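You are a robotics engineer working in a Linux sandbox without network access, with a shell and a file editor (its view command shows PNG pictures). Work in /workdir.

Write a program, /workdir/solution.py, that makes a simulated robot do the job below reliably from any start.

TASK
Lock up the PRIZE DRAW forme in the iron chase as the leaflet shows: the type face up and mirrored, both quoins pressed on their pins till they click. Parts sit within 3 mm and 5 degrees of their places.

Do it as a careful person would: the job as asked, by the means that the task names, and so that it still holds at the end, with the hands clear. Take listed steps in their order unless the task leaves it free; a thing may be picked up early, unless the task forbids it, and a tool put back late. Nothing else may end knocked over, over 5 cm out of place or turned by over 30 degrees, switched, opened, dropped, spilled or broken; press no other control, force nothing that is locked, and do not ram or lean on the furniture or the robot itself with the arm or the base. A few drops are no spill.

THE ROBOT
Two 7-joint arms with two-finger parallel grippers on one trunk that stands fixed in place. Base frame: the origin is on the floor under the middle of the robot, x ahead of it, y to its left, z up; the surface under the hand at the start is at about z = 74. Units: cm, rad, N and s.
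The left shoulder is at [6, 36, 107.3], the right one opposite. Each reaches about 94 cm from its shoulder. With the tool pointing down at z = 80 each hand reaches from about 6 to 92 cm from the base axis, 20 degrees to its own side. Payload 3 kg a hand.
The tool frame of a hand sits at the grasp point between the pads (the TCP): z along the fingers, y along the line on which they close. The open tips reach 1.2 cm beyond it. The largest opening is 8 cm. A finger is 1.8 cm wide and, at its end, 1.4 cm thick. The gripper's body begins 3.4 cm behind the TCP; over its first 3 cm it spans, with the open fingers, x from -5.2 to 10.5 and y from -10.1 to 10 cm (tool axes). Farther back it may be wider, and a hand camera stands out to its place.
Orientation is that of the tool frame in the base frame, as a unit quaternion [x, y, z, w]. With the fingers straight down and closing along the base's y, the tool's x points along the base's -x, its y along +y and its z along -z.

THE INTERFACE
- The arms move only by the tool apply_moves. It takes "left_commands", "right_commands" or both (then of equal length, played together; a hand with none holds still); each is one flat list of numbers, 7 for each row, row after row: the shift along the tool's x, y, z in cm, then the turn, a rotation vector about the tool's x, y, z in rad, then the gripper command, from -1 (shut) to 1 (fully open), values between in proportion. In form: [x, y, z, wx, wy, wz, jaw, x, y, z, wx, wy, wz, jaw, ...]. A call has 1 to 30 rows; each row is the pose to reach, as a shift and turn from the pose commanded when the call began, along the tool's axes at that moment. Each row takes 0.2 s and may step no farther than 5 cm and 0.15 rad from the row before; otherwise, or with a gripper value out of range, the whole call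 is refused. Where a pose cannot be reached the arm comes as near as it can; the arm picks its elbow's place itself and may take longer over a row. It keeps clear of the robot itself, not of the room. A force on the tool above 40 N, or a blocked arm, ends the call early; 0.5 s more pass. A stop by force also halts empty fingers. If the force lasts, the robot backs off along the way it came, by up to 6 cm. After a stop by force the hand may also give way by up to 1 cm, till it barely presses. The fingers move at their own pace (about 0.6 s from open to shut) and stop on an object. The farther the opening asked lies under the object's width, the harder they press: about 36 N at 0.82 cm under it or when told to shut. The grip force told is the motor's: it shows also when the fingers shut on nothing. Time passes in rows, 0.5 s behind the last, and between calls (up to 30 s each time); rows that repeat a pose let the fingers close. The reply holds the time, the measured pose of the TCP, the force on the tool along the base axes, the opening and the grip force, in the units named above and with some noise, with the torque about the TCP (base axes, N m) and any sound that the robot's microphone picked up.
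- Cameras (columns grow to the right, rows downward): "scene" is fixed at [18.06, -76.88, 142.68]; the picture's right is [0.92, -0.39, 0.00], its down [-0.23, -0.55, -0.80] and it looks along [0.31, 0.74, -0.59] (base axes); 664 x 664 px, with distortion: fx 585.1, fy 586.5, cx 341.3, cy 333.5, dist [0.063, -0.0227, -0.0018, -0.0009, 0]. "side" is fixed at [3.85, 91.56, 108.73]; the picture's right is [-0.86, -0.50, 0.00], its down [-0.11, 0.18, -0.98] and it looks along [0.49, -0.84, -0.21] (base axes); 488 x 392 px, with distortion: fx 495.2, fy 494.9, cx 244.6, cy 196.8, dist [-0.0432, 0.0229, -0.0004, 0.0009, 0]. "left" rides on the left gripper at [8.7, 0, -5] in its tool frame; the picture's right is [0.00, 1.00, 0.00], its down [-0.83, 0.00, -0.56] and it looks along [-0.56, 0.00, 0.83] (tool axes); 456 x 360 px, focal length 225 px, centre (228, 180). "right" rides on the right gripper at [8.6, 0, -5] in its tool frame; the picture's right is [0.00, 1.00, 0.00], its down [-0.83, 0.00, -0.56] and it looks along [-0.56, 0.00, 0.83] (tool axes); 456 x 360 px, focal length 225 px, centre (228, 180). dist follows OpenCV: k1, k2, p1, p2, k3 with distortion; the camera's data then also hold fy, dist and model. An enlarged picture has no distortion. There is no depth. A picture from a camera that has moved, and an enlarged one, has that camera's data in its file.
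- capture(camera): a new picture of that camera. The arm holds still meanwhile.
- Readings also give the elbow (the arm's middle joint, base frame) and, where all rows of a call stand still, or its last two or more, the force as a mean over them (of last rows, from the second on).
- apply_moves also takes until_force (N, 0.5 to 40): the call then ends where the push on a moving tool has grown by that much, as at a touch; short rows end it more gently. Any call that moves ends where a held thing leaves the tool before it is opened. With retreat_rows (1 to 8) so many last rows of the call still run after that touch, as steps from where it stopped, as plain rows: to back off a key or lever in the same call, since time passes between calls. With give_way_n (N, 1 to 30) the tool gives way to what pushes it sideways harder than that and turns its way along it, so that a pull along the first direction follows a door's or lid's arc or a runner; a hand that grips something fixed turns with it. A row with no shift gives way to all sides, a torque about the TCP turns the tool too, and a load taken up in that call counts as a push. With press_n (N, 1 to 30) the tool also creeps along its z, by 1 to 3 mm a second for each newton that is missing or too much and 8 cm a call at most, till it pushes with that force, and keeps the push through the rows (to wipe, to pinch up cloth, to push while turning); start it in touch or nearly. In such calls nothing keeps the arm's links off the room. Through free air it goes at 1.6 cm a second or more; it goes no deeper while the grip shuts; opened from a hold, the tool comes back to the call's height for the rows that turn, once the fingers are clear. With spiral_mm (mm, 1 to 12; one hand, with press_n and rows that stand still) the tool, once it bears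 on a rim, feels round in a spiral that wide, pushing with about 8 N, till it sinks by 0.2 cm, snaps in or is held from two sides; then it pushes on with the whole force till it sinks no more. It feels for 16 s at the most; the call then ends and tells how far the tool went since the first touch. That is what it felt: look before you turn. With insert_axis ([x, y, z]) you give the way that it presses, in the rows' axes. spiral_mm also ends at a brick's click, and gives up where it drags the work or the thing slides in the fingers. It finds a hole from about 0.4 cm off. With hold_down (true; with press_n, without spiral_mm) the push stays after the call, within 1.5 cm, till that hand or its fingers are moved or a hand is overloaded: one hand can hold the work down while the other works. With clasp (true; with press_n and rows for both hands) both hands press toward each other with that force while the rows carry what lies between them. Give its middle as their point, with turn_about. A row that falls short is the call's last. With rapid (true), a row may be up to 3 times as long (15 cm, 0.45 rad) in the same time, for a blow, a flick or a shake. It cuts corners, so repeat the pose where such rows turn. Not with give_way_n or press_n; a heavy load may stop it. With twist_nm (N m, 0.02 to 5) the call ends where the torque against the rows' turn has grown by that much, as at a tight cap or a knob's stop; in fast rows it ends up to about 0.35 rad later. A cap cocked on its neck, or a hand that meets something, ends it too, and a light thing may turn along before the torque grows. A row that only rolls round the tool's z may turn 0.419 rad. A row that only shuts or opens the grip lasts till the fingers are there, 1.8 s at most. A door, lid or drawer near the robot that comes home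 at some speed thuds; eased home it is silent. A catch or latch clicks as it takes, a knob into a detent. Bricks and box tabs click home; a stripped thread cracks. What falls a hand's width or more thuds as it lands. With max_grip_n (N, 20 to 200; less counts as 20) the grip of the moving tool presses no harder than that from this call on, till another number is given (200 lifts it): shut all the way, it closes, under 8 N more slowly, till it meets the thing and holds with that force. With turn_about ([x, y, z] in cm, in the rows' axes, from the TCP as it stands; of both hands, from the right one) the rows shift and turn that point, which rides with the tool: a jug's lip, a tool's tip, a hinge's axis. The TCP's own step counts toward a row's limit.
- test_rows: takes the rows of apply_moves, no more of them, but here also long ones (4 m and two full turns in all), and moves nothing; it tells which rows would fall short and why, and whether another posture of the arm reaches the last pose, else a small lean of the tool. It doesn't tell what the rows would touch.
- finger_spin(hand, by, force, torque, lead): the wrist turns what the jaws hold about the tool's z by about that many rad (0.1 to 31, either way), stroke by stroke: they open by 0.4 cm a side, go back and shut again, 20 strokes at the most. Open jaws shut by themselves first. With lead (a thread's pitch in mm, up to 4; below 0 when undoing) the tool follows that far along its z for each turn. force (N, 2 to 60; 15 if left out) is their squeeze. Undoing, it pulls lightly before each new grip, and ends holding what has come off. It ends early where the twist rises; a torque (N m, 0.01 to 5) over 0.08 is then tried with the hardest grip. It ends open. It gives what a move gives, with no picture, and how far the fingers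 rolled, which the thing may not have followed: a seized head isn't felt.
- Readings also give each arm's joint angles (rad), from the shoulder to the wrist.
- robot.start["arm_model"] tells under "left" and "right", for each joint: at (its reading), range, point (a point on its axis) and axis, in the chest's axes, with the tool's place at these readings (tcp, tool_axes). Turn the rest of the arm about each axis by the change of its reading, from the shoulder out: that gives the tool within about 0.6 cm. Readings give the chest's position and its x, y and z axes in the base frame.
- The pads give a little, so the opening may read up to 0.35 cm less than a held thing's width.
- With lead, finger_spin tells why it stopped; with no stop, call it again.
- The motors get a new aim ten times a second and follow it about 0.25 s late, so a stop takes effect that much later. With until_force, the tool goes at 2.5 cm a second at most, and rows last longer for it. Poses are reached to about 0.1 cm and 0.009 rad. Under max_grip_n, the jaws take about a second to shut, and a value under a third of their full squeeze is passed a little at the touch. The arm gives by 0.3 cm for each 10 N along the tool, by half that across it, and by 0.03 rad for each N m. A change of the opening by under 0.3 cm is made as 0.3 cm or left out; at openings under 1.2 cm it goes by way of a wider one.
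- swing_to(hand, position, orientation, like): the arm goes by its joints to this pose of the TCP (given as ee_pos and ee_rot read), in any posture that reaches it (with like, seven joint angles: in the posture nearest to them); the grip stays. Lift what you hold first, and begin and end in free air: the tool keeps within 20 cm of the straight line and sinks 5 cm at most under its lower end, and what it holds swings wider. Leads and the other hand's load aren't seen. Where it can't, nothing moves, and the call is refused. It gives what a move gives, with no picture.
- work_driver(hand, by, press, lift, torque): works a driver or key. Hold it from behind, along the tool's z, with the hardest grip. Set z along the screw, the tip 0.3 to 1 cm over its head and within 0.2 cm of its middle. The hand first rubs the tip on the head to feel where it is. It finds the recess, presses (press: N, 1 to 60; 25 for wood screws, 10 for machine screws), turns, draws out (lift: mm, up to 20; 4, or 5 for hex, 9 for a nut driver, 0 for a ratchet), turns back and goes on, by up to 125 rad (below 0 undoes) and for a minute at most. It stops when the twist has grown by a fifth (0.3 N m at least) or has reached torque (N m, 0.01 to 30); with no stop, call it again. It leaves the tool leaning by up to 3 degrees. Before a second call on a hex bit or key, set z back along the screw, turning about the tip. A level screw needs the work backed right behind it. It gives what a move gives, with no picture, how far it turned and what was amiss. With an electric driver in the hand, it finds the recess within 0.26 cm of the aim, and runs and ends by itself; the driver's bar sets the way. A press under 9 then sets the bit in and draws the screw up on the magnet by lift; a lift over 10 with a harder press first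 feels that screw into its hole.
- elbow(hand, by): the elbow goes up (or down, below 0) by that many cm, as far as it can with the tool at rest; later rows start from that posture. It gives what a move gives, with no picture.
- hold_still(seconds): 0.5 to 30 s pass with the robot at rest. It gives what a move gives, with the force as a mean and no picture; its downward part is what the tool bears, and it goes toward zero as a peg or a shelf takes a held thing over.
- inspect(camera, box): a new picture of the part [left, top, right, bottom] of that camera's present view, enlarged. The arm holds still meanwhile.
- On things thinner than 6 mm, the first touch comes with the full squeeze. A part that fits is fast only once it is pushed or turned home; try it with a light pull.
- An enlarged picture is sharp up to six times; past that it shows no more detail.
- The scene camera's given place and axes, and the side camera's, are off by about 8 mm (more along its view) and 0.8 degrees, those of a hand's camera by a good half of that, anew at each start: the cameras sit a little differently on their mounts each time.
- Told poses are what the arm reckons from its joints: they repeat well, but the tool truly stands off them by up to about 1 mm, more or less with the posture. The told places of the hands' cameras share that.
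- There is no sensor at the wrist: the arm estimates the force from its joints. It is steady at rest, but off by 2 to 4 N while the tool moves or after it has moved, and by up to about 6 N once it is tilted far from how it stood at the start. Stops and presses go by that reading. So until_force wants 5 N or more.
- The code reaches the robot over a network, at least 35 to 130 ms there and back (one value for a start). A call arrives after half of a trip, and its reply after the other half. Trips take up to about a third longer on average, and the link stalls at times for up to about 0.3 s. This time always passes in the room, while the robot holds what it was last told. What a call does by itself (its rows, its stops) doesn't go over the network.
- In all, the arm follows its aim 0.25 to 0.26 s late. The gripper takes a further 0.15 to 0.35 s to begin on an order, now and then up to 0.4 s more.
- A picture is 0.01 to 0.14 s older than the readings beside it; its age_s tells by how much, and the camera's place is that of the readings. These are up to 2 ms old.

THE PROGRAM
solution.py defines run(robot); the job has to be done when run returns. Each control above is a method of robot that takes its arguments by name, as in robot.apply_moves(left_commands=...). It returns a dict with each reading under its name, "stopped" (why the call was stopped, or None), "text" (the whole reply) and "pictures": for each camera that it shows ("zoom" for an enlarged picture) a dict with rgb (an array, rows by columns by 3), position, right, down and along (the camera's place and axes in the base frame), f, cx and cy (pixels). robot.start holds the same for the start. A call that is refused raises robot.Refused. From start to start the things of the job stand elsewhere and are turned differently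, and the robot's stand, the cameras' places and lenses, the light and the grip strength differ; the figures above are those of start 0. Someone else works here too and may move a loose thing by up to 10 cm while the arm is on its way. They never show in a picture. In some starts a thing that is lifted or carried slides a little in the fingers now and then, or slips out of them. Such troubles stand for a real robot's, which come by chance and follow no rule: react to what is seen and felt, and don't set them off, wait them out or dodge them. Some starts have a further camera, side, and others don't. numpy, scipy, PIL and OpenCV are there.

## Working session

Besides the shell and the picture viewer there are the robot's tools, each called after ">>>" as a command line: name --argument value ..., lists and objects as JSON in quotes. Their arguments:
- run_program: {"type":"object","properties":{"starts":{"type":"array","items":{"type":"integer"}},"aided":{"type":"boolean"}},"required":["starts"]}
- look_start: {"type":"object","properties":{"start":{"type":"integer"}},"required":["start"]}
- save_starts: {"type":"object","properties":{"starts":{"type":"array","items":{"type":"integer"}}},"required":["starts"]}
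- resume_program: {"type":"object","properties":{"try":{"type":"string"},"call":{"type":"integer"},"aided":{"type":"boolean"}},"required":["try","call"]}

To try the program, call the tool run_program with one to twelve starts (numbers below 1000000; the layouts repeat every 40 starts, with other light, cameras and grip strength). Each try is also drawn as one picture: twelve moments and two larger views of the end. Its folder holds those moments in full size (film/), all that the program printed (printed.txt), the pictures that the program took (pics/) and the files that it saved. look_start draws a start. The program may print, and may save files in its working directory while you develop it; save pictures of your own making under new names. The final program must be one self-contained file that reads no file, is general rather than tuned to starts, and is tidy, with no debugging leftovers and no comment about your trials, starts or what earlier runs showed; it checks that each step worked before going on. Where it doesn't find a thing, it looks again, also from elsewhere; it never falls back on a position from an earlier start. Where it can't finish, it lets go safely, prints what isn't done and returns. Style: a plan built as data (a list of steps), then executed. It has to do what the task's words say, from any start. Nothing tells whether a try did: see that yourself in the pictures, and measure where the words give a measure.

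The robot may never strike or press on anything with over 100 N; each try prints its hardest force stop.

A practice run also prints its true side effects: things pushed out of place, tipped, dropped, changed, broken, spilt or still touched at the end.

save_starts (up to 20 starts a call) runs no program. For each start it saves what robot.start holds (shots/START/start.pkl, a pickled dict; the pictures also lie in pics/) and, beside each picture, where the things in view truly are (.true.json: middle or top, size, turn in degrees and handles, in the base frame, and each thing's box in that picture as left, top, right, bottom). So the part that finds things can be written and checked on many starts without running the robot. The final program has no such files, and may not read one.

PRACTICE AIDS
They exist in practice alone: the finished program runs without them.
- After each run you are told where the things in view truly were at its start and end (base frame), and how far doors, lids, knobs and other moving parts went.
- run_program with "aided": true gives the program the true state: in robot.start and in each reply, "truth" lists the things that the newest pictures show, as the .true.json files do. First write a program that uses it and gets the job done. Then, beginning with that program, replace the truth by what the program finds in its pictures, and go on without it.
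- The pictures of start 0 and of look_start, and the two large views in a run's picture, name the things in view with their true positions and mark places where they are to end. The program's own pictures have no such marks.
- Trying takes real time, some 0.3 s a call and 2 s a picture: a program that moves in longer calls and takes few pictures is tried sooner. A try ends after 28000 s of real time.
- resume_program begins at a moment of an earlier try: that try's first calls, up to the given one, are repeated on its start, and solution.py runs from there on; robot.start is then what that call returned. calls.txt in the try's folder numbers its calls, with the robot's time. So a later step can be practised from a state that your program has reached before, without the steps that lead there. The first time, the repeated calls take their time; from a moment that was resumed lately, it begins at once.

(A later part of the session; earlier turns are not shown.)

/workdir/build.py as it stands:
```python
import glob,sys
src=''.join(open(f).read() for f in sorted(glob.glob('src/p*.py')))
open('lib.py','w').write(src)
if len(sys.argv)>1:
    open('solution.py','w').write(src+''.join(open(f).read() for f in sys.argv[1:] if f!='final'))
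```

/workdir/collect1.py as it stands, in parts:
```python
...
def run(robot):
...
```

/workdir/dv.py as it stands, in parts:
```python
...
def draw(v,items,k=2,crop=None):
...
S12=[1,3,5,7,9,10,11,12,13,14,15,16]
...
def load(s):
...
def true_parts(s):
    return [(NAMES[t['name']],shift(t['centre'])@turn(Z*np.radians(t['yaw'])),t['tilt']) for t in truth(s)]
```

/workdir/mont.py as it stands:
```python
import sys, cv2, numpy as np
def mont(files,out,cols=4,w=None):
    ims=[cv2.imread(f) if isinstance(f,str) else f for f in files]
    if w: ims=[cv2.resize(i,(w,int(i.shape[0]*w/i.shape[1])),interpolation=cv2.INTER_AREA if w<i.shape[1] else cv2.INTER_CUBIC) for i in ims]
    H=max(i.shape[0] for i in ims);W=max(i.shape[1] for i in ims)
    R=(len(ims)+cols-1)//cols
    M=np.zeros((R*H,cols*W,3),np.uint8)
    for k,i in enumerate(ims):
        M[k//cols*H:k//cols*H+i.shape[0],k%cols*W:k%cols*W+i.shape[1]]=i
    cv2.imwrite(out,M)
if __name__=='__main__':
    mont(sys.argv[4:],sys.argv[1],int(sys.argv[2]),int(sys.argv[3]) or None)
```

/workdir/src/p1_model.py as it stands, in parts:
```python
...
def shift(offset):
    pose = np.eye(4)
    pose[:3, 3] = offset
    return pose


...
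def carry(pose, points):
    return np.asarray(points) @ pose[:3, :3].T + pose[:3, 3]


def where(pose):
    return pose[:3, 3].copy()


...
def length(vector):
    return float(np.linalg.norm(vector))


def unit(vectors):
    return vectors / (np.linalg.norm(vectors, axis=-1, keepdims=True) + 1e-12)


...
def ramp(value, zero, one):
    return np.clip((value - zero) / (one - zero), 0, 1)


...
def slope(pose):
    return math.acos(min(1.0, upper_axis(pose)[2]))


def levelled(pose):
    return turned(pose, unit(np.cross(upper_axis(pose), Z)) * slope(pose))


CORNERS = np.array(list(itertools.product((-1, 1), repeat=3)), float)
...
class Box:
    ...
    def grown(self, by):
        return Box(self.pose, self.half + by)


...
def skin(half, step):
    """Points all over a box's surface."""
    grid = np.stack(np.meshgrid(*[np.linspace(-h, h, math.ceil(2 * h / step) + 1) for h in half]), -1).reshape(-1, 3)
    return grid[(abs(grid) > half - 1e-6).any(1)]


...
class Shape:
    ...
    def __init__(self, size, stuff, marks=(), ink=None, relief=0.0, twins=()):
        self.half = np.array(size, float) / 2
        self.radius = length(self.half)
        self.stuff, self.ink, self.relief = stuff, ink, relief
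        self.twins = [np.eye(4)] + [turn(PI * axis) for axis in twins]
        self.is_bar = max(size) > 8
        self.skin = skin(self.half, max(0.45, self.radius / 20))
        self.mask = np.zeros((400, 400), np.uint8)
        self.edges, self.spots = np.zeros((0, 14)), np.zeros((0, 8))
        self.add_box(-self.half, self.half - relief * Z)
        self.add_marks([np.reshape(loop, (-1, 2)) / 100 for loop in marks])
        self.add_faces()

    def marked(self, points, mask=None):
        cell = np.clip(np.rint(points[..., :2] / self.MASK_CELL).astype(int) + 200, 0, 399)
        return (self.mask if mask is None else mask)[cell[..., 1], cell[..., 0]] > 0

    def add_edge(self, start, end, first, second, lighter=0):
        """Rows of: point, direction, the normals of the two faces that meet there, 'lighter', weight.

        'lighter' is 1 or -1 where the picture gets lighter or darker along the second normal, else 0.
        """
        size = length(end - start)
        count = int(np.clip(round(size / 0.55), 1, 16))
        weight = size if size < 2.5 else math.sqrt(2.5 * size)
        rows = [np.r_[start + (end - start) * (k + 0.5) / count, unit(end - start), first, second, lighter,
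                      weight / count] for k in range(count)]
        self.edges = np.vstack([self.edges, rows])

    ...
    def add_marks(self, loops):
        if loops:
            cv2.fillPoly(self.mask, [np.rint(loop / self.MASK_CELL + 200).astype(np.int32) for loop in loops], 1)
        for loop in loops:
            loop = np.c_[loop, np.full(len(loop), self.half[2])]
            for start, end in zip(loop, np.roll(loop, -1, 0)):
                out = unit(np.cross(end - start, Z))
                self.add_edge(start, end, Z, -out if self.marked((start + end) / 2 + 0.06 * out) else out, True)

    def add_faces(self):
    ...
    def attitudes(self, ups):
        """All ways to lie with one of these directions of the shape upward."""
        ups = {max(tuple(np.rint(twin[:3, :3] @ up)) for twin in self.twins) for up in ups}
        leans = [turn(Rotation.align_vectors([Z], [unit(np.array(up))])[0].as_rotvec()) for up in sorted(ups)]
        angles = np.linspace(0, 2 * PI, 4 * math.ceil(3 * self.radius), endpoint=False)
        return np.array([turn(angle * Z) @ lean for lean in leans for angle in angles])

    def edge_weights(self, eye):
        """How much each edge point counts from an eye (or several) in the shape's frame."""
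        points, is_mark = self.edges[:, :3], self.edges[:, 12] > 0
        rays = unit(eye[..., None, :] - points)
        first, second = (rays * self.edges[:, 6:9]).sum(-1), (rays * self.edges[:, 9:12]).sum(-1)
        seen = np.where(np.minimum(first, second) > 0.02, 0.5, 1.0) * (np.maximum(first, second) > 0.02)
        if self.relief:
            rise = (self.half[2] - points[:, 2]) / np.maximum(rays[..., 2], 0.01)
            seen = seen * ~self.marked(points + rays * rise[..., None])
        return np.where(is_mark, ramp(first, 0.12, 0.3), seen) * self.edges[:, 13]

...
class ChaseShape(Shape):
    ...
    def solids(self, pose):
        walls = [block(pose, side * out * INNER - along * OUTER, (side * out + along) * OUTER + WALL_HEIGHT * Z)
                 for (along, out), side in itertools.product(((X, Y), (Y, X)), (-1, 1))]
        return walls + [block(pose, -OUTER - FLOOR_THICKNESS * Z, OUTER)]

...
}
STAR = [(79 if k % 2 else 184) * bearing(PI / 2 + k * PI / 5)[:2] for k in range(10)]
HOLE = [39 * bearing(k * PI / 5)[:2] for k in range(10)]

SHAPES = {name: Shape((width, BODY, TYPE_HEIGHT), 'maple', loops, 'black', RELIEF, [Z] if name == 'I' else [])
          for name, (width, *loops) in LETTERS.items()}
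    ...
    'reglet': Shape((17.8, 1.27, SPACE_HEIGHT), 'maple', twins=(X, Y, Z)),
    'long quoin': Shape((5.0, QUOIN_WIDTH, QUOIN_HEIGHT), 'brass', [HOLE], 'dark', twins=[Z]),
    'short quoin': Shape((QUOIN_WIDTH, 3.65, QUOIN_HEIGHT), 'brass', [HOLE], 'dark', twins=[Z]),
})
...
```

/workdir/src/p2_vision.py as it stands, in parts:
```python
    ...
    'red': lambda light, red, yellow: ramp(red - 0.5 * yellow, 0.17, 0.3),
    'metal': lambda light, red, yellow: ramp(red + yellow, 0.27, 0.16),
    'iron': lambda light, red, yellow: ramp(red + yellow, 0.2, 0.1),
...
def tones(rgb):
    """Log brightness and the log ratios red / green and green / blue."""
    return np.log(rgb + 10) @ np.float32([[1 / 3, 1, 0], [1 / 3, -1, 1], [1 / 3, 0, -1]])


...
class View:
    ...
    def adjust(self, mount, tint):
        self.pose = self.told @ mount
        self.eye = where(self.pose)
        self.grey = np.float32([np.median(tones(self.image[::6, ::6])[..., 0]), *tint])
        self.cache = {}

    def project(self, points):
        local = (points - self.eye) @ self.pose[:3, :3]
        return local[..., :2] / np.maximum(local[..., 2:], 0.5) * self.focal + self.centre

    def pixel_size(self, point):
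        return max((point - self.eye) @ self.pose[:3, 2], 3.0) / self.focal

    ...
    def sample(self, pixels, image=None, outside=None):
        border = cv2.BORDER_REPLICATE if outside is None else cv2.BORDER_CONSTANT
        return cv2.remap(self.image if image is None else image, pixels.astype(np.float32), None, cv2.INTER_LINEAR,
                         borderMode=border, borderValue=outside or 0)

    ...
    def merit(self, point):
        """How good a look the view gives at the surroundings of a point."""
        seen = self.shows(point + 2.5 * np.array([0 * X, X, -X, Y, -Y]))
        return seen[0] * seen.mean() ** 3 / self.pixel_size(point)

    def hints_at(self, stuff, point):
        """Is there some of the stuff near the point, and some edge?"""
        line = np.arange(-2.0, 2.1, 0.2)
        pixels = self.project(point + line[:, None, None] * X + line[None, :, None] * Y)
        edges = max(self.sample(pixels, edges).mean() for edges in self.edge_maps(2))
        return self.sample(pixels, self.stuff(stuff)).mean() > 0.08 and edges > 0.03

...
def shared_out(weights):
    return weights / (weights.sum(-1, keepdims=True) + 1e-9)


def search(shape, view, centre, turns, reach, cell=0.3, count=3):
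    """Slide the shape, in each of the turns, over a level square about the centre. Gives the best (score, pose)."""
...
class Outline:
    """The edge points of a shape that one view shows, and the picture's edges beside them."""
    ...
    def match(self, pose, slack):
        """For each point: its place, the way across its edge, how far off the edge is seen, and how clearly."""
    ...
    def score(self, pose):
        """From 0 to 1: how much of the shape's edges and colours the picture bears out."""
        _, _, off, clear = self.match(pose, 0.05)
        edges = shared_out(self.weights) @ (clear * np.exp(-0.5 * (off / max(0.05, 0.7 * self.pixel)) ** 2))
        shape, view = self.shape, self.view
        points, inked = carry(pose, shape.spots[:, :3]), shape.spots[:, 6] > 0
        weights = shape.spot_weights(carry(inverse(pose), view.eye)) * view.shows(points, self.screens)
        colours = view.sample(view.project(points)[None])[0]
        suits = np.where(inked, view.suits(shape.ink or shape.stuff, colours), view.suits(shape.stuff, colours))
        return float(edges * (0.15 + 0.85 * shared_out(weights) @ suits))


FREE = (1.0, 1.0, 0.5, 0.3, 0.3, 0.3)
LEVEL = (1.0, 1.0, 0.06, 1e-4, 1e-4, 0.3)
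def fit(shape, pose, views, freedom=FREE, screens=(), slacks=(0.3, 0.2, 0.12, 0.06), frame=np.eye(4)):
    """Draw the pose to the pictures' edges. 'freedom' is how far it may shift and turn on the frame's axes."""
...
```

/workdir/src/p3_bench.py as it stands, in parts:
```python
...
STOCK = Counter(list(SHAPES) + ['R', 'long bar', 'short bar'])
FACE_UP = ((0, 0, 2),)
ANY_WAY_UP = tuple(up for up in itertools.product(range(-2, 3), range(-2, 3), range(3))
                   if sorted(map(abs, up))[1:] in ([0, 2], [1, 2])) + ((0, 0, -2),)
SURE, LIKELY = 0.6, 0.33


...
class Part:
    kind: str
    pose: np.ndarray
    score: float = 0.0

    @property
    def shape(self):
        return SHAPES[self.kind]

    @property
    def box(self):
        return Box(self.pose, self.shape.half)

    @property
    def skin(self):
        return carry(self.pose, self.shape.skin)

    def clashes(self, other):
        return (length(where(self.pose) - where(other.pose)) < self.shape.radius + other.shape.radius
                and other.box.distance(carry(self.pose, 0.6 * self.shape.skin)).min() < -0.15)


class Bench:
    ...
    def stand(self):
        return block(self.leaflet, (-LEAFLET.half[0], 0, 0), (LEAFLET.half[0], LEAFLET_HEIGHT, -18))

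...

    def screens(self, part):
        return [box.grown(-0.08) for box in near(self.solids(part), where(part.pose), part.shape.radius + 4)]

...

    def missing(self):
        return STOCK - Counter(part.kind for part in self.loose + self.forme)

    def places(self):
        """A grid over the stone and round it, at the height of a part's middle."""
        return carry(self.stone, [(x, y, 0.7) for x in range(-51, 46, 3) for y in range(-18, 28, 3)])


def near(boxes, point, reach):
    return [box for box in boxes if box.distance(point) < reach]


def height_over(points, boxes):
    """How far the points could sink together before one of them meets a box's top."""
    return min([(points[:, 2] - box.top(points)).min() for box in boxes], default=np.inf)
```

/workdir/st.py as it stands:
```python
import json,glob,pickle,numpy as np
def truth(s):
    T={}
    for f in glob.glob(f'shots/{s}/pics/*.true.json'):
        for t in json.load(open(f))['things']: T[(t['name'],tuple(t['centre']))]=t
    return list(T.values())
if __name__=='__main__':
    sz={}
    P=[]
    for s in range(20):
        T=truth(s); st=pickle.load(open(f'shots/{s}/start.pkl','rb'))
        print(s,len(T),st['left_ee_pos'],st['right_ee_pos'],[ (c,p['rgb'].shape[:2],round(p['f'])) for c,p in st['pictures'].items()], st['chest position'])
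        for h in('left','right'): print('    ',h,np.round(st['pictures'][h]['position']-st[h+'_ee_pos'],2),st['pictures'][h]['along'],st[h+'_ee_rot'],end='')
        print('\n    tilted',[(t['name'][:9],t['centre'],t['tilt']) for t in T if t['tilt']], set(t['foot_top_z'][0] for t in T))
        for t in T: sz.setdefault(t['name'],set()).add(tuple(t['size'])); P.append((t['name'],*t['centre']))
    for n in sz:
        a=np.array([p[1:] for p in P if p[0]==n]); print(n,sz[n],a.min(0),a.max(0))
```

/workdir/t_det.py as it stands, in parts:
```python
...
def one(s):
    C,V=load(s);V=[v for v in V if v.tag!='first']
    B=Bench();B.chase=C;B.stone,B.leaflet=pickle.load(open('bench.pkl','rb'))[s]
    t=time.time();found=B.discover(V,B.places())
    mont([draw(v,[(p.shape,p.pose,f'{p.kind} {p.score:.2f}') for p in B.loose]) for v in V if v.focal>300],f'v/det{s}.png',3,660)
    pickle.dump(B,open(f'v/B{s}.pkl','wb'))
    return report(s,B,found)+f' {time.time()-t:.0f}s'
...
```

View /workdir/v/det14.png

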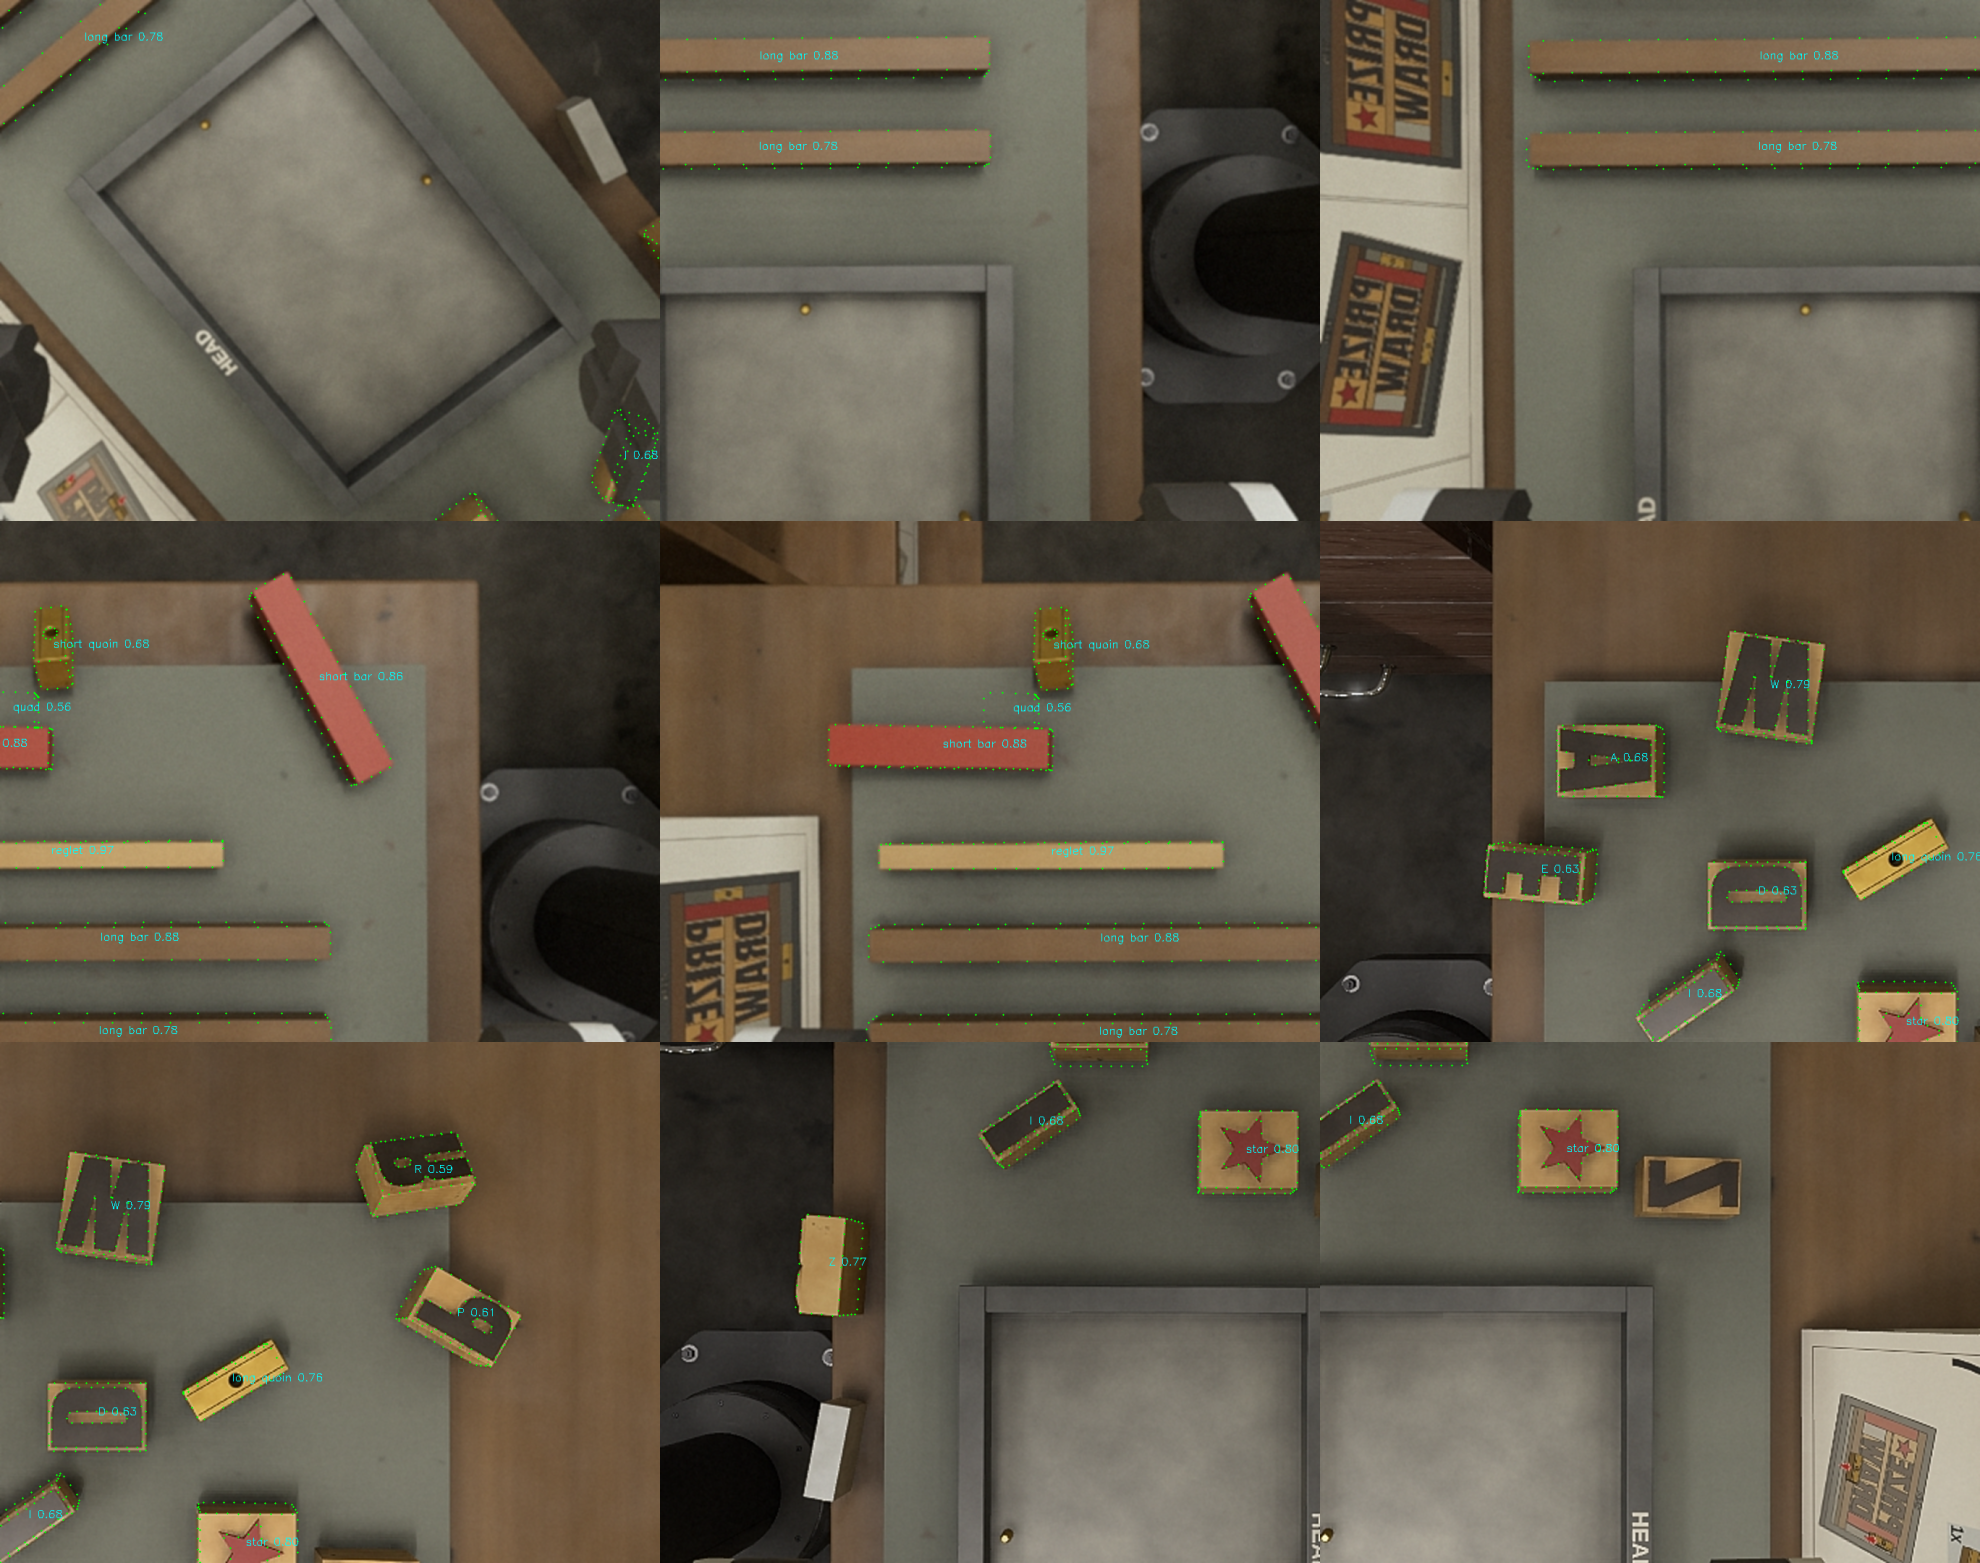

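```bash
cd /workdir && python3 - <<'E'
s=open('src/p1_model.py').read()
s=s.replace("        weight = size if size < 2.5 else math.sqrt(2.5 * size)\n","        weight = min(size, 2.5 * (size / 2.5) ** 0.3)\n")
open('src/p1_model.py','w').write(s)
s=open('src/p2_vision.py').read()
s=s.replace("ramp(red + yellow, 0.27, 0.16),","ramp(red + yellow, 0.25, 0.14) * ramp(np.maximum(light, -0.5 * light), 0.1, 0.25),")
s=s.replace('''        self.grey = np.float32([np.median(tones(self.image[::6, ::6])[..., 0]), *tint])
''','''        light = tones(self.image[::6, ::6])[..., 0]
        self.grey = np.float32([np.median(light[light > np.percentile(light, 65) - 0.45]), *tint])
''')
open('src/p2_vision.py','w').write(s)
s=open('src/p3_bench.py').read()
a=s.index("    def screens(self");b=s.index("    def missing")
s=s[:a]+'''    def refit(self, part, views, slacks=(0.3, 0.2, 0.12, 0.06)):
        """Fit a loose part to the views, as something that rests on what is under it."""
        shape, reach = part.shape, part.shape.radius + 3
        supports = [box.grown([-0.1, -0.1, 0]) for box in near(self.supports(), where(part.pose), reach)]
        others = near([other.box for other in self.loose if other is not part], where(part.pose), reach)
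        screens = [box.grown(-0.08) for box in supports] + [box.grown(0.15) for box in others]
        score, pose = fit(shape, part.pose, views, FREE, screens, slacks)
        score *= ramp(abs(height_over(carry(pose, shape.skin), supports)), 2.0, 0.3)
        if slope(pose) < 0.13:
            level = levelled(pose)
            sole = np.r_[level[:2, 3], carry(level, shape.skin)[:, 2].min()]
            gap = height_over(carry(level, shape.skin), supports)
            if abs(gap) < 0.7 and height_over(sole[None], supports) < gap + 0.1:
                score, pose = fit(shape, sunk(level, gap, views[0].eye), views, LEVEL, screens, slacks[1:])
        part.score, part.pose = score, pose
        return part

    def guesses(self, kind, views, places, ups, tries):
        """The likeliest ways for a part of this kind to lie near any of the places."""
        shape, hits, tried = SHAPES[kind], [], []
        for place, view in places:
            if view.hints_at(shape.stuff, place):
                hits += [(*hit, view) for hit in search(shape, view, place, shape.attitudes(ups), GRID / 2)]
        for hint, pose, view in sorted(hits, key=lambda hit: -hit[0]):
            if hint < 0.5 or len(tried) == tries:
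                break
            gap = height_over(carry(pose, shape.skin), self.supports())
            part = Part(kind, sunk(pose, np.clip(gap, -3, 3), view.eye))
            if not any(map(part.clashes, self.loose + self.forme)) and all(part.off(other) > 0.4 for other in tried):
                tried.append(part.pose)
                yield self.refit(part, best_views(views, where(part.pose)))

    def discover(self, views, places):
        """Add the parts that the views show near these places and that are still unaccounted for."""
        found = []
        places = [(place, view) for place in places for view in best_views(views, place)[:1] if view.merit(place)]
        for ups, enough in ((FACE_UP, SURE), (LEANING, SURE), (ON_ITS_SIDE, LIKELY)):
            taken = [self.stand()] + [part.box for part in self.loose + self.forme]
            places = [(place, view) for place, view in places if not near(taken, place, 0.3)]
            found += [part for kind in self.missing() for part in self.guesses(kind, views, places, ups, 10)]
            for part in sorted(found, key=lambda part: -part.credit):
                if part.credit > enough and part.kind in self.missing():
                    if not any(map(part.clashes, self.loose + self.forme)):
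                        self.loose.append(part)
        return found

'''+s[b:]
s=s.replace('''FACE_UP = ((0, 0, 2),)
ANY_WAY_UP = tuple(up for up in itertools.product(range(-2, 3), range(-2, 3), range(3))
                   if sorted(map(abs, up))[1:] in ([0, 2], [1, 2])) + ((0, 0, -2),)
SURE, LIKELY = 0.6, 0.33
''','''# Directions of a part that may point upward.
FACE_UP = ((0, 0, 2),)
LEANING = tuple((x, y, 2) for x, y in itertools.product((-1, 0, 1), repeat=2) if x or y)
ON_ITS_SIDE = tuple((x, y, z) for x, y in ((2, 0), (-2, 0), (0, 2), (0, -2)) for z in (0, 1)) + ((0, 0, -2),)
SURE, LIKELY = 0.55, 0.3
GRID = 4
''')
s=s.replace('''    def clashes(self''','''    @property
    def is_face_up(self):
        return max((self.pose @ twin)[2, 2] for twin in self.shape.twins) > 0.7

    @property
    def credit(self):
        """The score, discounted where the face that tells the parts apart is turned away."""
        return self.score * (1.0 if self.is_face_up else 0.7)

    def off(self, pose):
        """How far its corners are from where they would be at that pose."""
        corners = CORNERS * self.shape.half
        return min(np.linalg.norm(carry(self.pose @ twin, corners) - carry(pose, corners), axis=1).max()
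                   for twin in self.shape.twins)

    def clashes(self''')
s=s.replace("range(-51, 46, 3) for y in range(-18, 28, 3)","range(-49, 46, GRID) for y in range(-18, 28, GRID)")
s+='''

def sunk(pose, by, eye):
    """The pose lowered along the line of sight, so that it stays where it is in the picture."""
    ray = where(pose) - eye
    return shift(ray * by / -ray[2]) @ pose


def best_views(views, point):
    return sorted(views, key=lambda view: -view.merit(point))[:4]
'''
open('src/p3_bench.py','w').write(s)
E
python3 build.py && python3 -c "
import t_det,cProfile,pstats
cProfile.run('print(t_det.one(14))','/tmp/p');pstats.Stats('/tmp/p').sort_stats('cumtime').print_stats(22)" | cut -c1-150 | grep -v '^$'
```

```text
14 ok15 [0.53 0.68] ['quad(90) MISSED 0.00'] extra ['long quoin 0.63', 'short quoin 0.66', 'quad 0.41'] 36s
Sun Jan  3 00:16:57 2027    /tmp/p
         9681431 function calls (9681381 primitive calls) in 36.269 seconds
   Ordered by: cumulative time
   List reduced from 469 to 22 due to restriction <22>
   ncalls  tottime  percall  cumtime  percall filename:lineno(function)
        1    0.000    0.000   36.271   36.271 {built-in method builtins.exec}
        1    0.008    0.008   36.270   36.270 <string>:1(<module>)
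        1    0.003    0.003   36.262   36.262 /workdir/t_det.py:15(one)
        1    0.005    0.005   35.767   35.767 /workdir/lib.py:678(discover)
      232    0.230    0.001   34.892    0.150 /workdir/lib.py:663(guesses)
     1831   10.974    0.006   23.197    0.013 /workdir/lib.py:451(search)
      210    0.012    0.000    8.170    0.039 /workdir/lib.py:646(refit)
      338    0.255    0.001    7.949    0.024 /workdir/lib.py:541(fit)
     6141    1.103    0.000    4.667    0.001 /workdir/lib.py:494(match)
   599278    4.134    0.000    4.134    0.000 {method 'reduce' of 'numpy.ufunc' objects}
     4697    1.495    0.000    3.769    0.001 /workdir/lib.py:220(edge_weights)
    12806    0.218    0.000    2.492    0.000 /workdir/lib.py:397(shows)
    95288    0.118    0.000    2.440    0.000 /workdir/lib.py:404(sample)
    44068    2.341    0.000    2.341    0.000 /workdir/lib.py:390(project)
     5674    0.136    0.000    2.249    0.000 /workdir/lib.py:422(hints_at)
     3161    0.736    0.000    2.166    0.001 /workdir/lib.py:231(spot_weights)
    95288    2.124    0.000    2.124    0.000 {remap}
    87256    0.478    0.000    2.109    0.000 /workdir/lib.py:119(hides)
    90892    1.088    0.000    1.859    0.000 /workdir/lib.py:112(span)
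     1330    0.052    0.000    1.821    0.001 /workdir/lib.py:525(score)
    14200    0.418    0.000    1.767    0.000 /workdir/lib.py:65(unit)
    31128    0.035    0.000    1.524    0.000 {method 'sum' of 'numpy.ndarray' objects}
```

```bash
cd /workdir && python3 t_det.py
```

```text
1 ok16 [0.43 0.59] [] extra ['long quoin 0.56', 'short quoin 0.55'] 42s
3 ok14 [0.55 0.66] ['quad(0) MISSED 0.33', 'long bar(90)->long bar 0.74 e0.08 t0 y0'] extra ['short quoin 0.53', 'quad 0.48', 'long quoin 0.43'] 18s
5 ok16 [0.47 0.61] [] extra ['short quoin 0.60', 'long quoin 0.54'] 38s
7 ok15 [0.56 0.63] ['quad(37) MISSED 0.00'] extra ['long quoin 0.56', 'short quoin 0.53', 'quad 0.40'] 15s
9 ok14 [0.49 0.63] ['quad(0) MISSED 0.29', 'long bar(0) MISSED 0.00'] extra ['long bar 0.51', 'short quoin 0.48', 'long quoin 0.46', 'quad 0.36'] 56s
10 ok14 [0.49 0.62] ['quad(0) MISSED 0.35', 'reglet(90)->reglet 0.75 e0.24 t33 y-0'] extra ['long quoin 0.58', 'quad 0.54'] 30s
11 ok15 [0.49 0.62] ['quad(0) MISSED 0.35'] extra ['long quoin 0.54', 'short quoin 0.53', 'quad 0.36'] 40s
12 ok13 [0.5  0.64] ['I(90)->I 0.76 e0.19 t65 y4', 'quad(0) MISSED 0.55', 'short bar(90)->short bar 0.66 e0.34 t7 y-4'] extra ['short quoin 0.66', 'long quoin 0.56', 'quad 0.57'] 36s
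13 ok15 [0.49 0.58] ['quad(0)->quad 0.49 e0.12 t15 y2'] extra ['short quoin 0.58', 'long quoin 0.53'] 76s
14 ok15 [0.53 0.68] ['quad(90) MISSED 0.00'] extra ['long quoin 0.63', 'short quoin 0.66', 'quad 0.41'] 34s
15 ok13 [0.5  0.67] ['I(0)->I 0.53 e0.18 t12 y-0', 'quad(0) MISSED 0.30', 'long bar(90)->long bar 0.60 e0.18 t0 y-1'] extra ['short quoin 0.62', 'long quoin 0.50', 'quad 0.41'] 34s
16 ok15 [0.54 0.66] ['quad(0)->quad 0.41 e0.32 t10 y-1'] extra ['long quoin 0.65', 'short quoin 0.35'] 24s
```

```bash
cd /workdir && cat > t1.py <<'E'
from dv import *
ims=[]
for s in S12:
    C,V=load(s);B=pickle.load(open(f'v/B{s}.pkl','rb'))
    for n,T,tilt in true_parts(s):
        if n=='quad':
            vs=best_views(V,where(T));sh=SHAPES[n];sc,Tf=fit(sh,T,vs,LEVEL)
            v=vs[0];o=Outline(sh,Tf,v,());P,A,off,cl=o.match(Tf,.05)
            print(s,tilt,round(sc,2),[round(Outline(sh,Tf,v,()).score(Tf),2) for v in vs if v.merit(where(T))],(tones(v.sample(v.project(carry(Tf,[[0,0,.8]]))[None])[0])-v.grey),cl.mean().round(2),abs(off).mean().round(2))
            ims.append(draw(v,[(sh,Tf)],3,(where(T),4)))
    for p in B.loose:
        if 'quoin' in p.kind: ims.append(draw(best_views(V,where(p.pose))[0],[(p.shape,p.pose)],3,(where(p.pose),4)))
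    while len(ims)%3: ims.append(ims[-1]*0)
mont(ims,'v/a.png',9,215)
E
python3 t1.py
```

```text
1 23 0.16 [0.2, 0.35, 0.03, 0.03] [[0.166 0.024 0.047]] 0.43 0.07
3 0 0.33 [0.46, 0.22, 0.36, 0.22] [[0.357 0.004 0.009]] 0.68 0.04
5 0 0.53 [0.63, 0.69, 0.26, 0.5] [[ 0.563 -0.003 -0.014]] 0.77 0.03
7 37 0.19 [0.17, 0.23, 0.21, 0.17] [[0.007 0.05  0.071]] 0.49 0.09
9 0 0.29 [0.53, 0.13, 0.13, 0.24] [[ 0.338 -0.004  0.016]] 0.75 0.03
10 0 0.31 [0.42, 0.21, 0.29, 0.28] [[0.357 0.003 0.005]] 0.7 0.04
11 0 0.34 [0.44, 0.23, 0.33, 0.32] [[0.41  0.001 0.001]] 0.63 0.06
12 0 0.45 [0.44, 0.55, 0.48, 0.36] [[0.335 0.002 0.003]] 0.69 0.05
13 0 0.46 [0.5, 0.15, 0.63, 0.43] [[ 0.365 -0.005 -0.01 ]] 0.79 0.04
14 90 0.15 [0.21, 0.11, 0.13, 0.12] [[ 0.629 -0.02  -0.034]] 0.48 0.08
15 0 0.3 [0.54, 0.05, 0.22, 0.28] [[0.395 0.006 0.005]] 0.72 0.04
16 0 0.3 [0.42, 0.17, 0.23, 0.35] [[ 0.46  -0.003 -0.002]] 0.63 0.07
```

View /workdir/v/a.png

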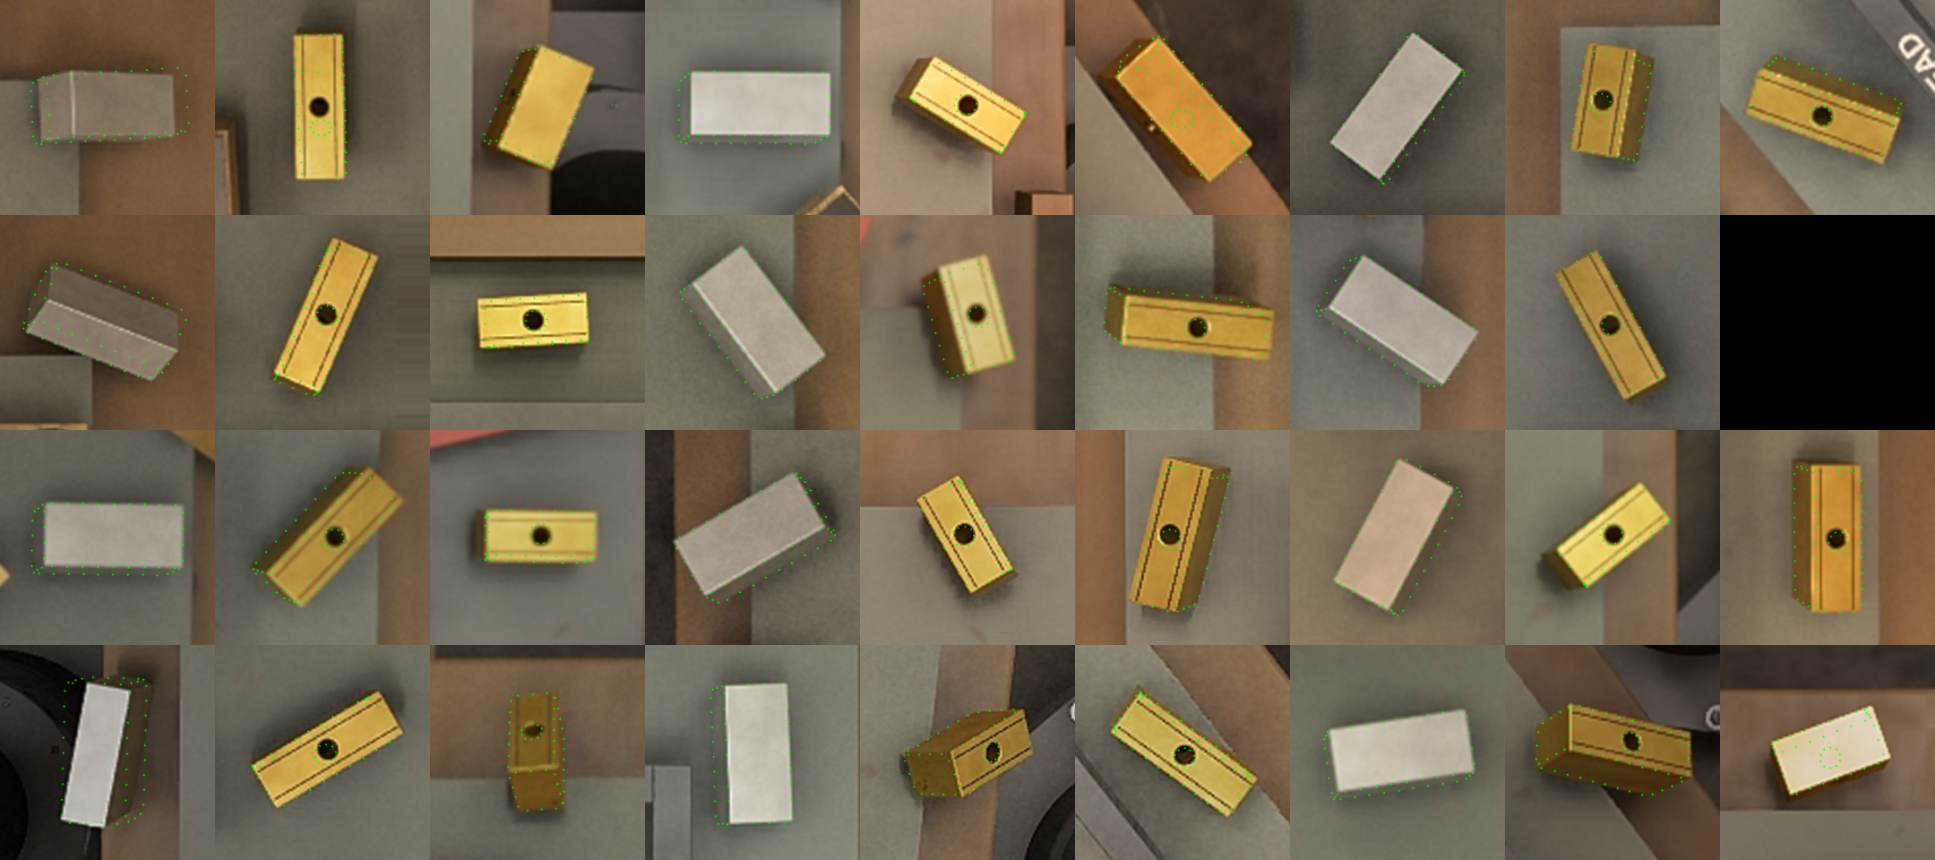

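```bash
cd /workdir && python3 - <<'E'
s=open('src/p1_model.py').read()
s=s.replace("np.zeros((0, 14))","np.zeros((0, 15))")
s=s.replace("def add_edge(self, start, end, first, second, lighter=0):","def add_edge(self, start, end, first, second, lighter=0, group=None, stress=1.0):")
s=s.replace("'lighter', weight.","'lighter', weight, group.")
s=s.replace('''                      weight / count] for k in range(count)]''','''                      stress * weight / count, group or len(self.edges)] for k in range(count)]''')
s=s.replace('''            for start, end in zip(loop, np.roll(loop, -1, 0)):
                out = unit(np.cross(end - start, Z))
                self.add_edge(start, end, Z, -out if self.marked((start + end) / 2 + 0.06 * out) else out, True)
''','''            sides, group = list(zip(loop, np.roll(loop, -1, 0))), len(self.edges)
            stress = max(1.0, 5 / sum(length(end - start) for start, end in sides))
            for start, end in sides:
                out = unit(np.cross(end - start, Z))
                out = -out if self.marked((start + end) / 2 + 0.05 * out) else out
                self.add_edge(start, end, Z, out, 1, group, stress)
''')
s=s.replace("        seen = np.where(np.minimum(first, second) > 0.02, 0.5, 1.0) * (np.maximum(first, second) > 0.02)\n","        seen = ramp(np.maximum(first, second), 0.15, 0.8) ** 1.5\n")
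s=s.replace("ramp(first, 0.12, 0.3), seen)","ramp(first, 0.15, 0.55), seen)")
s=s.replace('''SHAPES = {name''','''GROOVES = np.array([[(x, side * y) for x, y in ((-1, 49), (1, 49), (1, 59), (-1, 59))] for side in (-1, 1)])

SHAPES = {name''',1).replace("range(10)]\n\nGROOVES","range(10)]\nGROOVES")
s=s.replace("QUOIN_HEIGHT), 'brass', [HOLE], 'dark', twins=[Z]),\n    'short","QUOIN_HEIGHT), 'brass', [HOLE, *GROOVES * [235, 1]], twins=[Z]),\n    'short").replace("'brass', [HOLE], 'dark', twins","'brass', [HOLE, *np.flip(GROOVES * [167, 1])], twins")
open('src/p1_model.py','w').write(s)
s=open('src/p2_vision.py').read()
s=s.replace("ramp(np.maximum(light, -0.5 * light), 0.1, 0.25),","(0.6 + 0.4 * ramp(abs(light), 0.1, 0.25)),")
s=s.replace('''        edges = shared_out(self.weights) @ (clear * np.exp(-0.5 * (off / max(0.05, 0.7 * self.pixel)) ** 2))
''','''        borne = self.weights * clear * np.exp(-0.5 * (off / max(0.06, 0.9 * self.pixel)) ** 2)
        borne, asked = (np.bincount(self.edges[:, 14].astype(int), each) for each in (borne, self.weights))
        edges = np.exp(shared_out(asked) @ np.log(0.05 + 0.95 * borne / (asked + 1e-9)))
''')
open('src/p2_vision.py','w').write(s)
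E
cat > t_size.py <<'E'
from dv import *
from collections import defaultdict
def sizefit(sh,T,views,zfix=None,screens=()):
    "pose + half-size corrections + relief + edge bias"
    rows=[];b=[];w=[]
    for v in views:
        o=Outline(sh,T,v,screens)
        if len(o.edges)<6: continue
        P,A,off,cl=o.match(T,.12);E=o.edges;a=A@T[:3,:3];mk=E[:,12]!=0
        n=(E[:,6:9]+E[:,9:12]*~mk[:,None])
        rows.append(np.c_[A,np.cross(P-where(T),A),a*n/2,-a[:,2]*(n[:,2]>0)*~mk*(sh.relief>0)]);b.append(off);w.append(cl*o.weights/(o.pixel**2*.16+.015**2))
    J=np.vstack(rows);b=np.concatenate(b);w=np.concatenate(w);x=np.zeros(10)
    Pm=np.diag([1,1,1,10,10,10,4,4,4,4.]);g=np.zeros(10)
    if zfix is not None:
        c=np.zeros(10);c[2]=1;c[6:9]=-abs(T[2,:3])/2;Pm=Pm+np.outer(c,c)*1e4;g=c*1e4*(zfix-carry(T,sh.skin)[:,2].min());Pm[3,3]=Pm[4,4]=1e6
    for sc in(.2,.1,.05,.04):
        W=J.T*(w/(1+((b-J@x)/sc)**2)**2);x=np.linalg.solve(W@J+Pm,W@b+g)
    return np.r_[2*sh.half+x[6:9],sh.relief+x[9]]
if __name__=='__main__':
    R=defaultdict(list)
    for s in S12:
        C,V=load(s);B=pickle.load(open(f'v/B{s}.pkl','rb'))
        for p in B.loose:
            if slope(p.pose)<.01 and abs(p.skin[:,2].min()-75.25)<.2: R[p.kind].append(sizefit(p.shape,p.pose,[v for v in V if v.pixel_size(where(p.pose))<.12],C[2,3]-.4,[b.grown(-.05) for b in B.solids(p)]))
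    for k in R: print(k,len(R[k]),np.median(R[k],0),np.std(R[k],0))
    C,V=load(0)
    for n,T,t in true_parts(0):
        vs=[v for v in V if v.focal>1000 and v.merit(where(T))>10 and v.tag not in('hand','corner')]
        if vs and not t:
            sc,T=fit(SHAPES[n],T,vs,LEVEL);print(n,round(sc,2),sizefit(SHAPES[n],T,vs,C[2,3]-.4))
E
python3 build.py && python3 t_size.py
```

```text
reglet 11 [17.769  1.275  1.456  0.   ] [0.046 0.015 0.073 0.   ]
short bar 18 [ 2.084 11.341  1.57   0.   ] [0.014 0.023 0.042 0.   ]
R 16 [3.342 5.135 1.958 0.209] [0.033 0.028 0.178 0.065]
D 12 [3.566 5.136 1.704 0.171] [0.031 0.041 0.255 0.057]
long bar 21 [23.89   1.669  1.423  0.   ] [0.043 0.012 0.065 0.   ]
P 9 [3.144 5.151 1.908 0.249] [0.024 0.035 0.198 0.078]
star 12 [4.017 5.081 2.046 0.209] [0.015 0.02  0.103 0.064]
E 8 [2.74  5.13  1.868 0.186] [0.023 0.039 0.143 0.068]
Z 8 [2.962 5.168 1.666 0.233] [0.045 0.041 0.255 0.108]
A 5 [3.735 5.159 1.832 0.13 ] [0.027 0.025 0.077 0.141]
W 10 [5.04  5.111 2.014 0.223] [0.025 0.063 0.144 0.112]
I 7 [1.859 5.107 1.892 0.187] [0.018 0.053 0.247 0.08 ]
short quoin 3 [1.788 3.946 2.065 0.   ] [0.079 0.012 0.128 0.   ]
long quoin 8 [5.309 1.751 2.101 0.   ] [0.074 0.083 0.133 0.   ]
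quad 1 [2.263 5.066 1.458 0.   ] [0. 0. 0. 0.]
numpy/_core/fromnumeric.py:3860: RuntimeWarning: Mean of empty slice.
  return _methods._mean(a, axis=axis, dtype=dtype,
numpy/_core/_methods.py:136: RuntimeWarning: invalid value encountered in divide
  ret = um.true_divide(
numpy/linalg/_linalg.py:2431: RuntimeWarning: invalid value encountered in det
  r = _umath_linalg.det(a, signature=signature)
Traceback (most recent call last):
  File "/workdir/t_size.py", line 30, in <module>
    sc,T=fit(SHAPES[n],T,vs,LEVEL);print(n,round(sc,2),sizefit(SHAPES[n],T,vs,C[2,3]-.4))
         ~~~^^^^^^^^^^^^^^^^^^^^^^
  File "/workdir/lib.py", line 562, in fit
    strayed = np.r_[where(pose) - where(first), turn_between(first, pose)]
                                                ~~~~~~~~~~~~^^^^^^^^^^^^^
  File "/workdir/lib.py", line 58, in turn_between
    return Rotation.from_matrix(end[:3, :3] @ start[:3, :3].T).as_rotvec()
           ~~~~~~~~~~~~~~~~~~~~^^^^^^^^^^^^^^^^^^^^^^^^^^^^^^^
  File "scipy/spatial/transform/_rotation.pyx", line 1159, in scipy.spatial.transform._rotation.Rotation.from_matrix
numpy.linalg.LinAlgError: SVD did not converge
```

```bash
cd /workdir && python3 -c "
import pickle
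s=pickle.load(open('shots/15/start.pkl','rb'))
print(s['arm_model']['left']);print([k for k in s]);print(s['chest axes'],s['chest position'])
"; grep -h -i "stop\|line\|reach" runs/00[678]_start0/printed.txt | cut -c1-400 | sort | uniq | head -12
```

```text
{'at': [-0.1042, -0.14416, 0.0192, 2.41641, 0.00314, 0.86882, -0.08779], 'range': [[-2.86234, 2.86234], [-1.72788, 1.72788], [-2.86234, 2.86234], [0.10472, 3.03687], [-2.86234, 2.86234], [-0.57596, 3.12414], [-3.64774, 2.07694]], 'point': [[6.0, 36.0, 0.0], [6.0, 36.0, 0.0], [1.49, 35.53, 31.27], [9.62, 36.22, 32.46], [44.15, 39.22, 13.98], [44.15, 39.22, 13.98], [52.92, 39.99, 3.28]], 'axis': [[0.0, 0.0, -1.0], [-0.104, 0.9946, 0.0], [0.1428, 0.0149, -0.9896], [-0.085, 0.9964, 0.0028], [-0.7609, -0.0667, 0.6454], [-0.0871, 0.9962, 0.0003], [-0.0004, -0.0004, 1.0]], 'slides': [False, False, False, False, False, False, False], 'tcp': [52.92, 39.99, -6.72], 'tool_axes': [[-1.0, 0.0006, -0.0004], [0.0006, 1.0, 0.0004], [0.0004, 0.0004, -1.0]]}
['stopped', 'text', 'time', 'left_ee_pos', 'left_ee_rot', 'left_ft_force', 'left_wrist_torque', 'left_width', 'left_gripper_force', 'left_joint angles', 'left_elbow', 'right_ee_pos', 'right_ee_rot', 'right_ft_force', 'right_wrist_torque', 'right_width', 'right_gripper_force', 'right_joint angles', 'right_elbow', 'chest position', 'chest axes', 'pictures', 'arm_model']
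[[1.0, 0.0, 0.0], [0.0, 1.0, 0.0], [0.0, 0.0, 1.0]] [0.0, 0.0, 107.3]
  File "<frozen runpy>", line 203, in _run_module_as_main
  File "<frozen runpy>", line 88, in _run_code
  File "solution.py", line 18, in go
  File "solution.py", line 64, in run
down 26.6 [53.39, -15.54, 78.0] [0.9, -2.4, 1.1] 3.51 0.1 ['stops so far: 1, the hardest at 128 N', 'stopped in row 2 (right hand): the force on the tool passed its limit at 128 N (the readings are from after the stop); the commanded pose is now the measured one']
floor 7.9 [50.09, 4.01, 76.82] [1.1, -1.8, -1.9] 0.0 28.0 ["stopped in row 18 (right hand): the force on the tool changed by as much as was asked; the commanded pose now lies on the row's line, as far along as the tool got"]
hold 46.6 [55.92, 4.11, 77.23] [2.1, -1.9, -0.4] 0.0 27.6 ['right_mean force: [2.12, -1.92, -0.38]', 'stops so far: 1, the hardest at 128 N']
in 34.3 [51.94, 4.13, 77.3] [0.3, -0.8, -0.1] 0.0 27.7 ['stops so far: 1, the hardest at 128 N']
left wall 14.9 [49.74, 14.71, 77.24] [-1.1, -1.6, -1.1] 0.0 27.9 ["stopped in row 13 (right hand): the force on the tool changed by as much as was asked; the commanded pose now lies on the row's line, as far along as the tool got"]
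```

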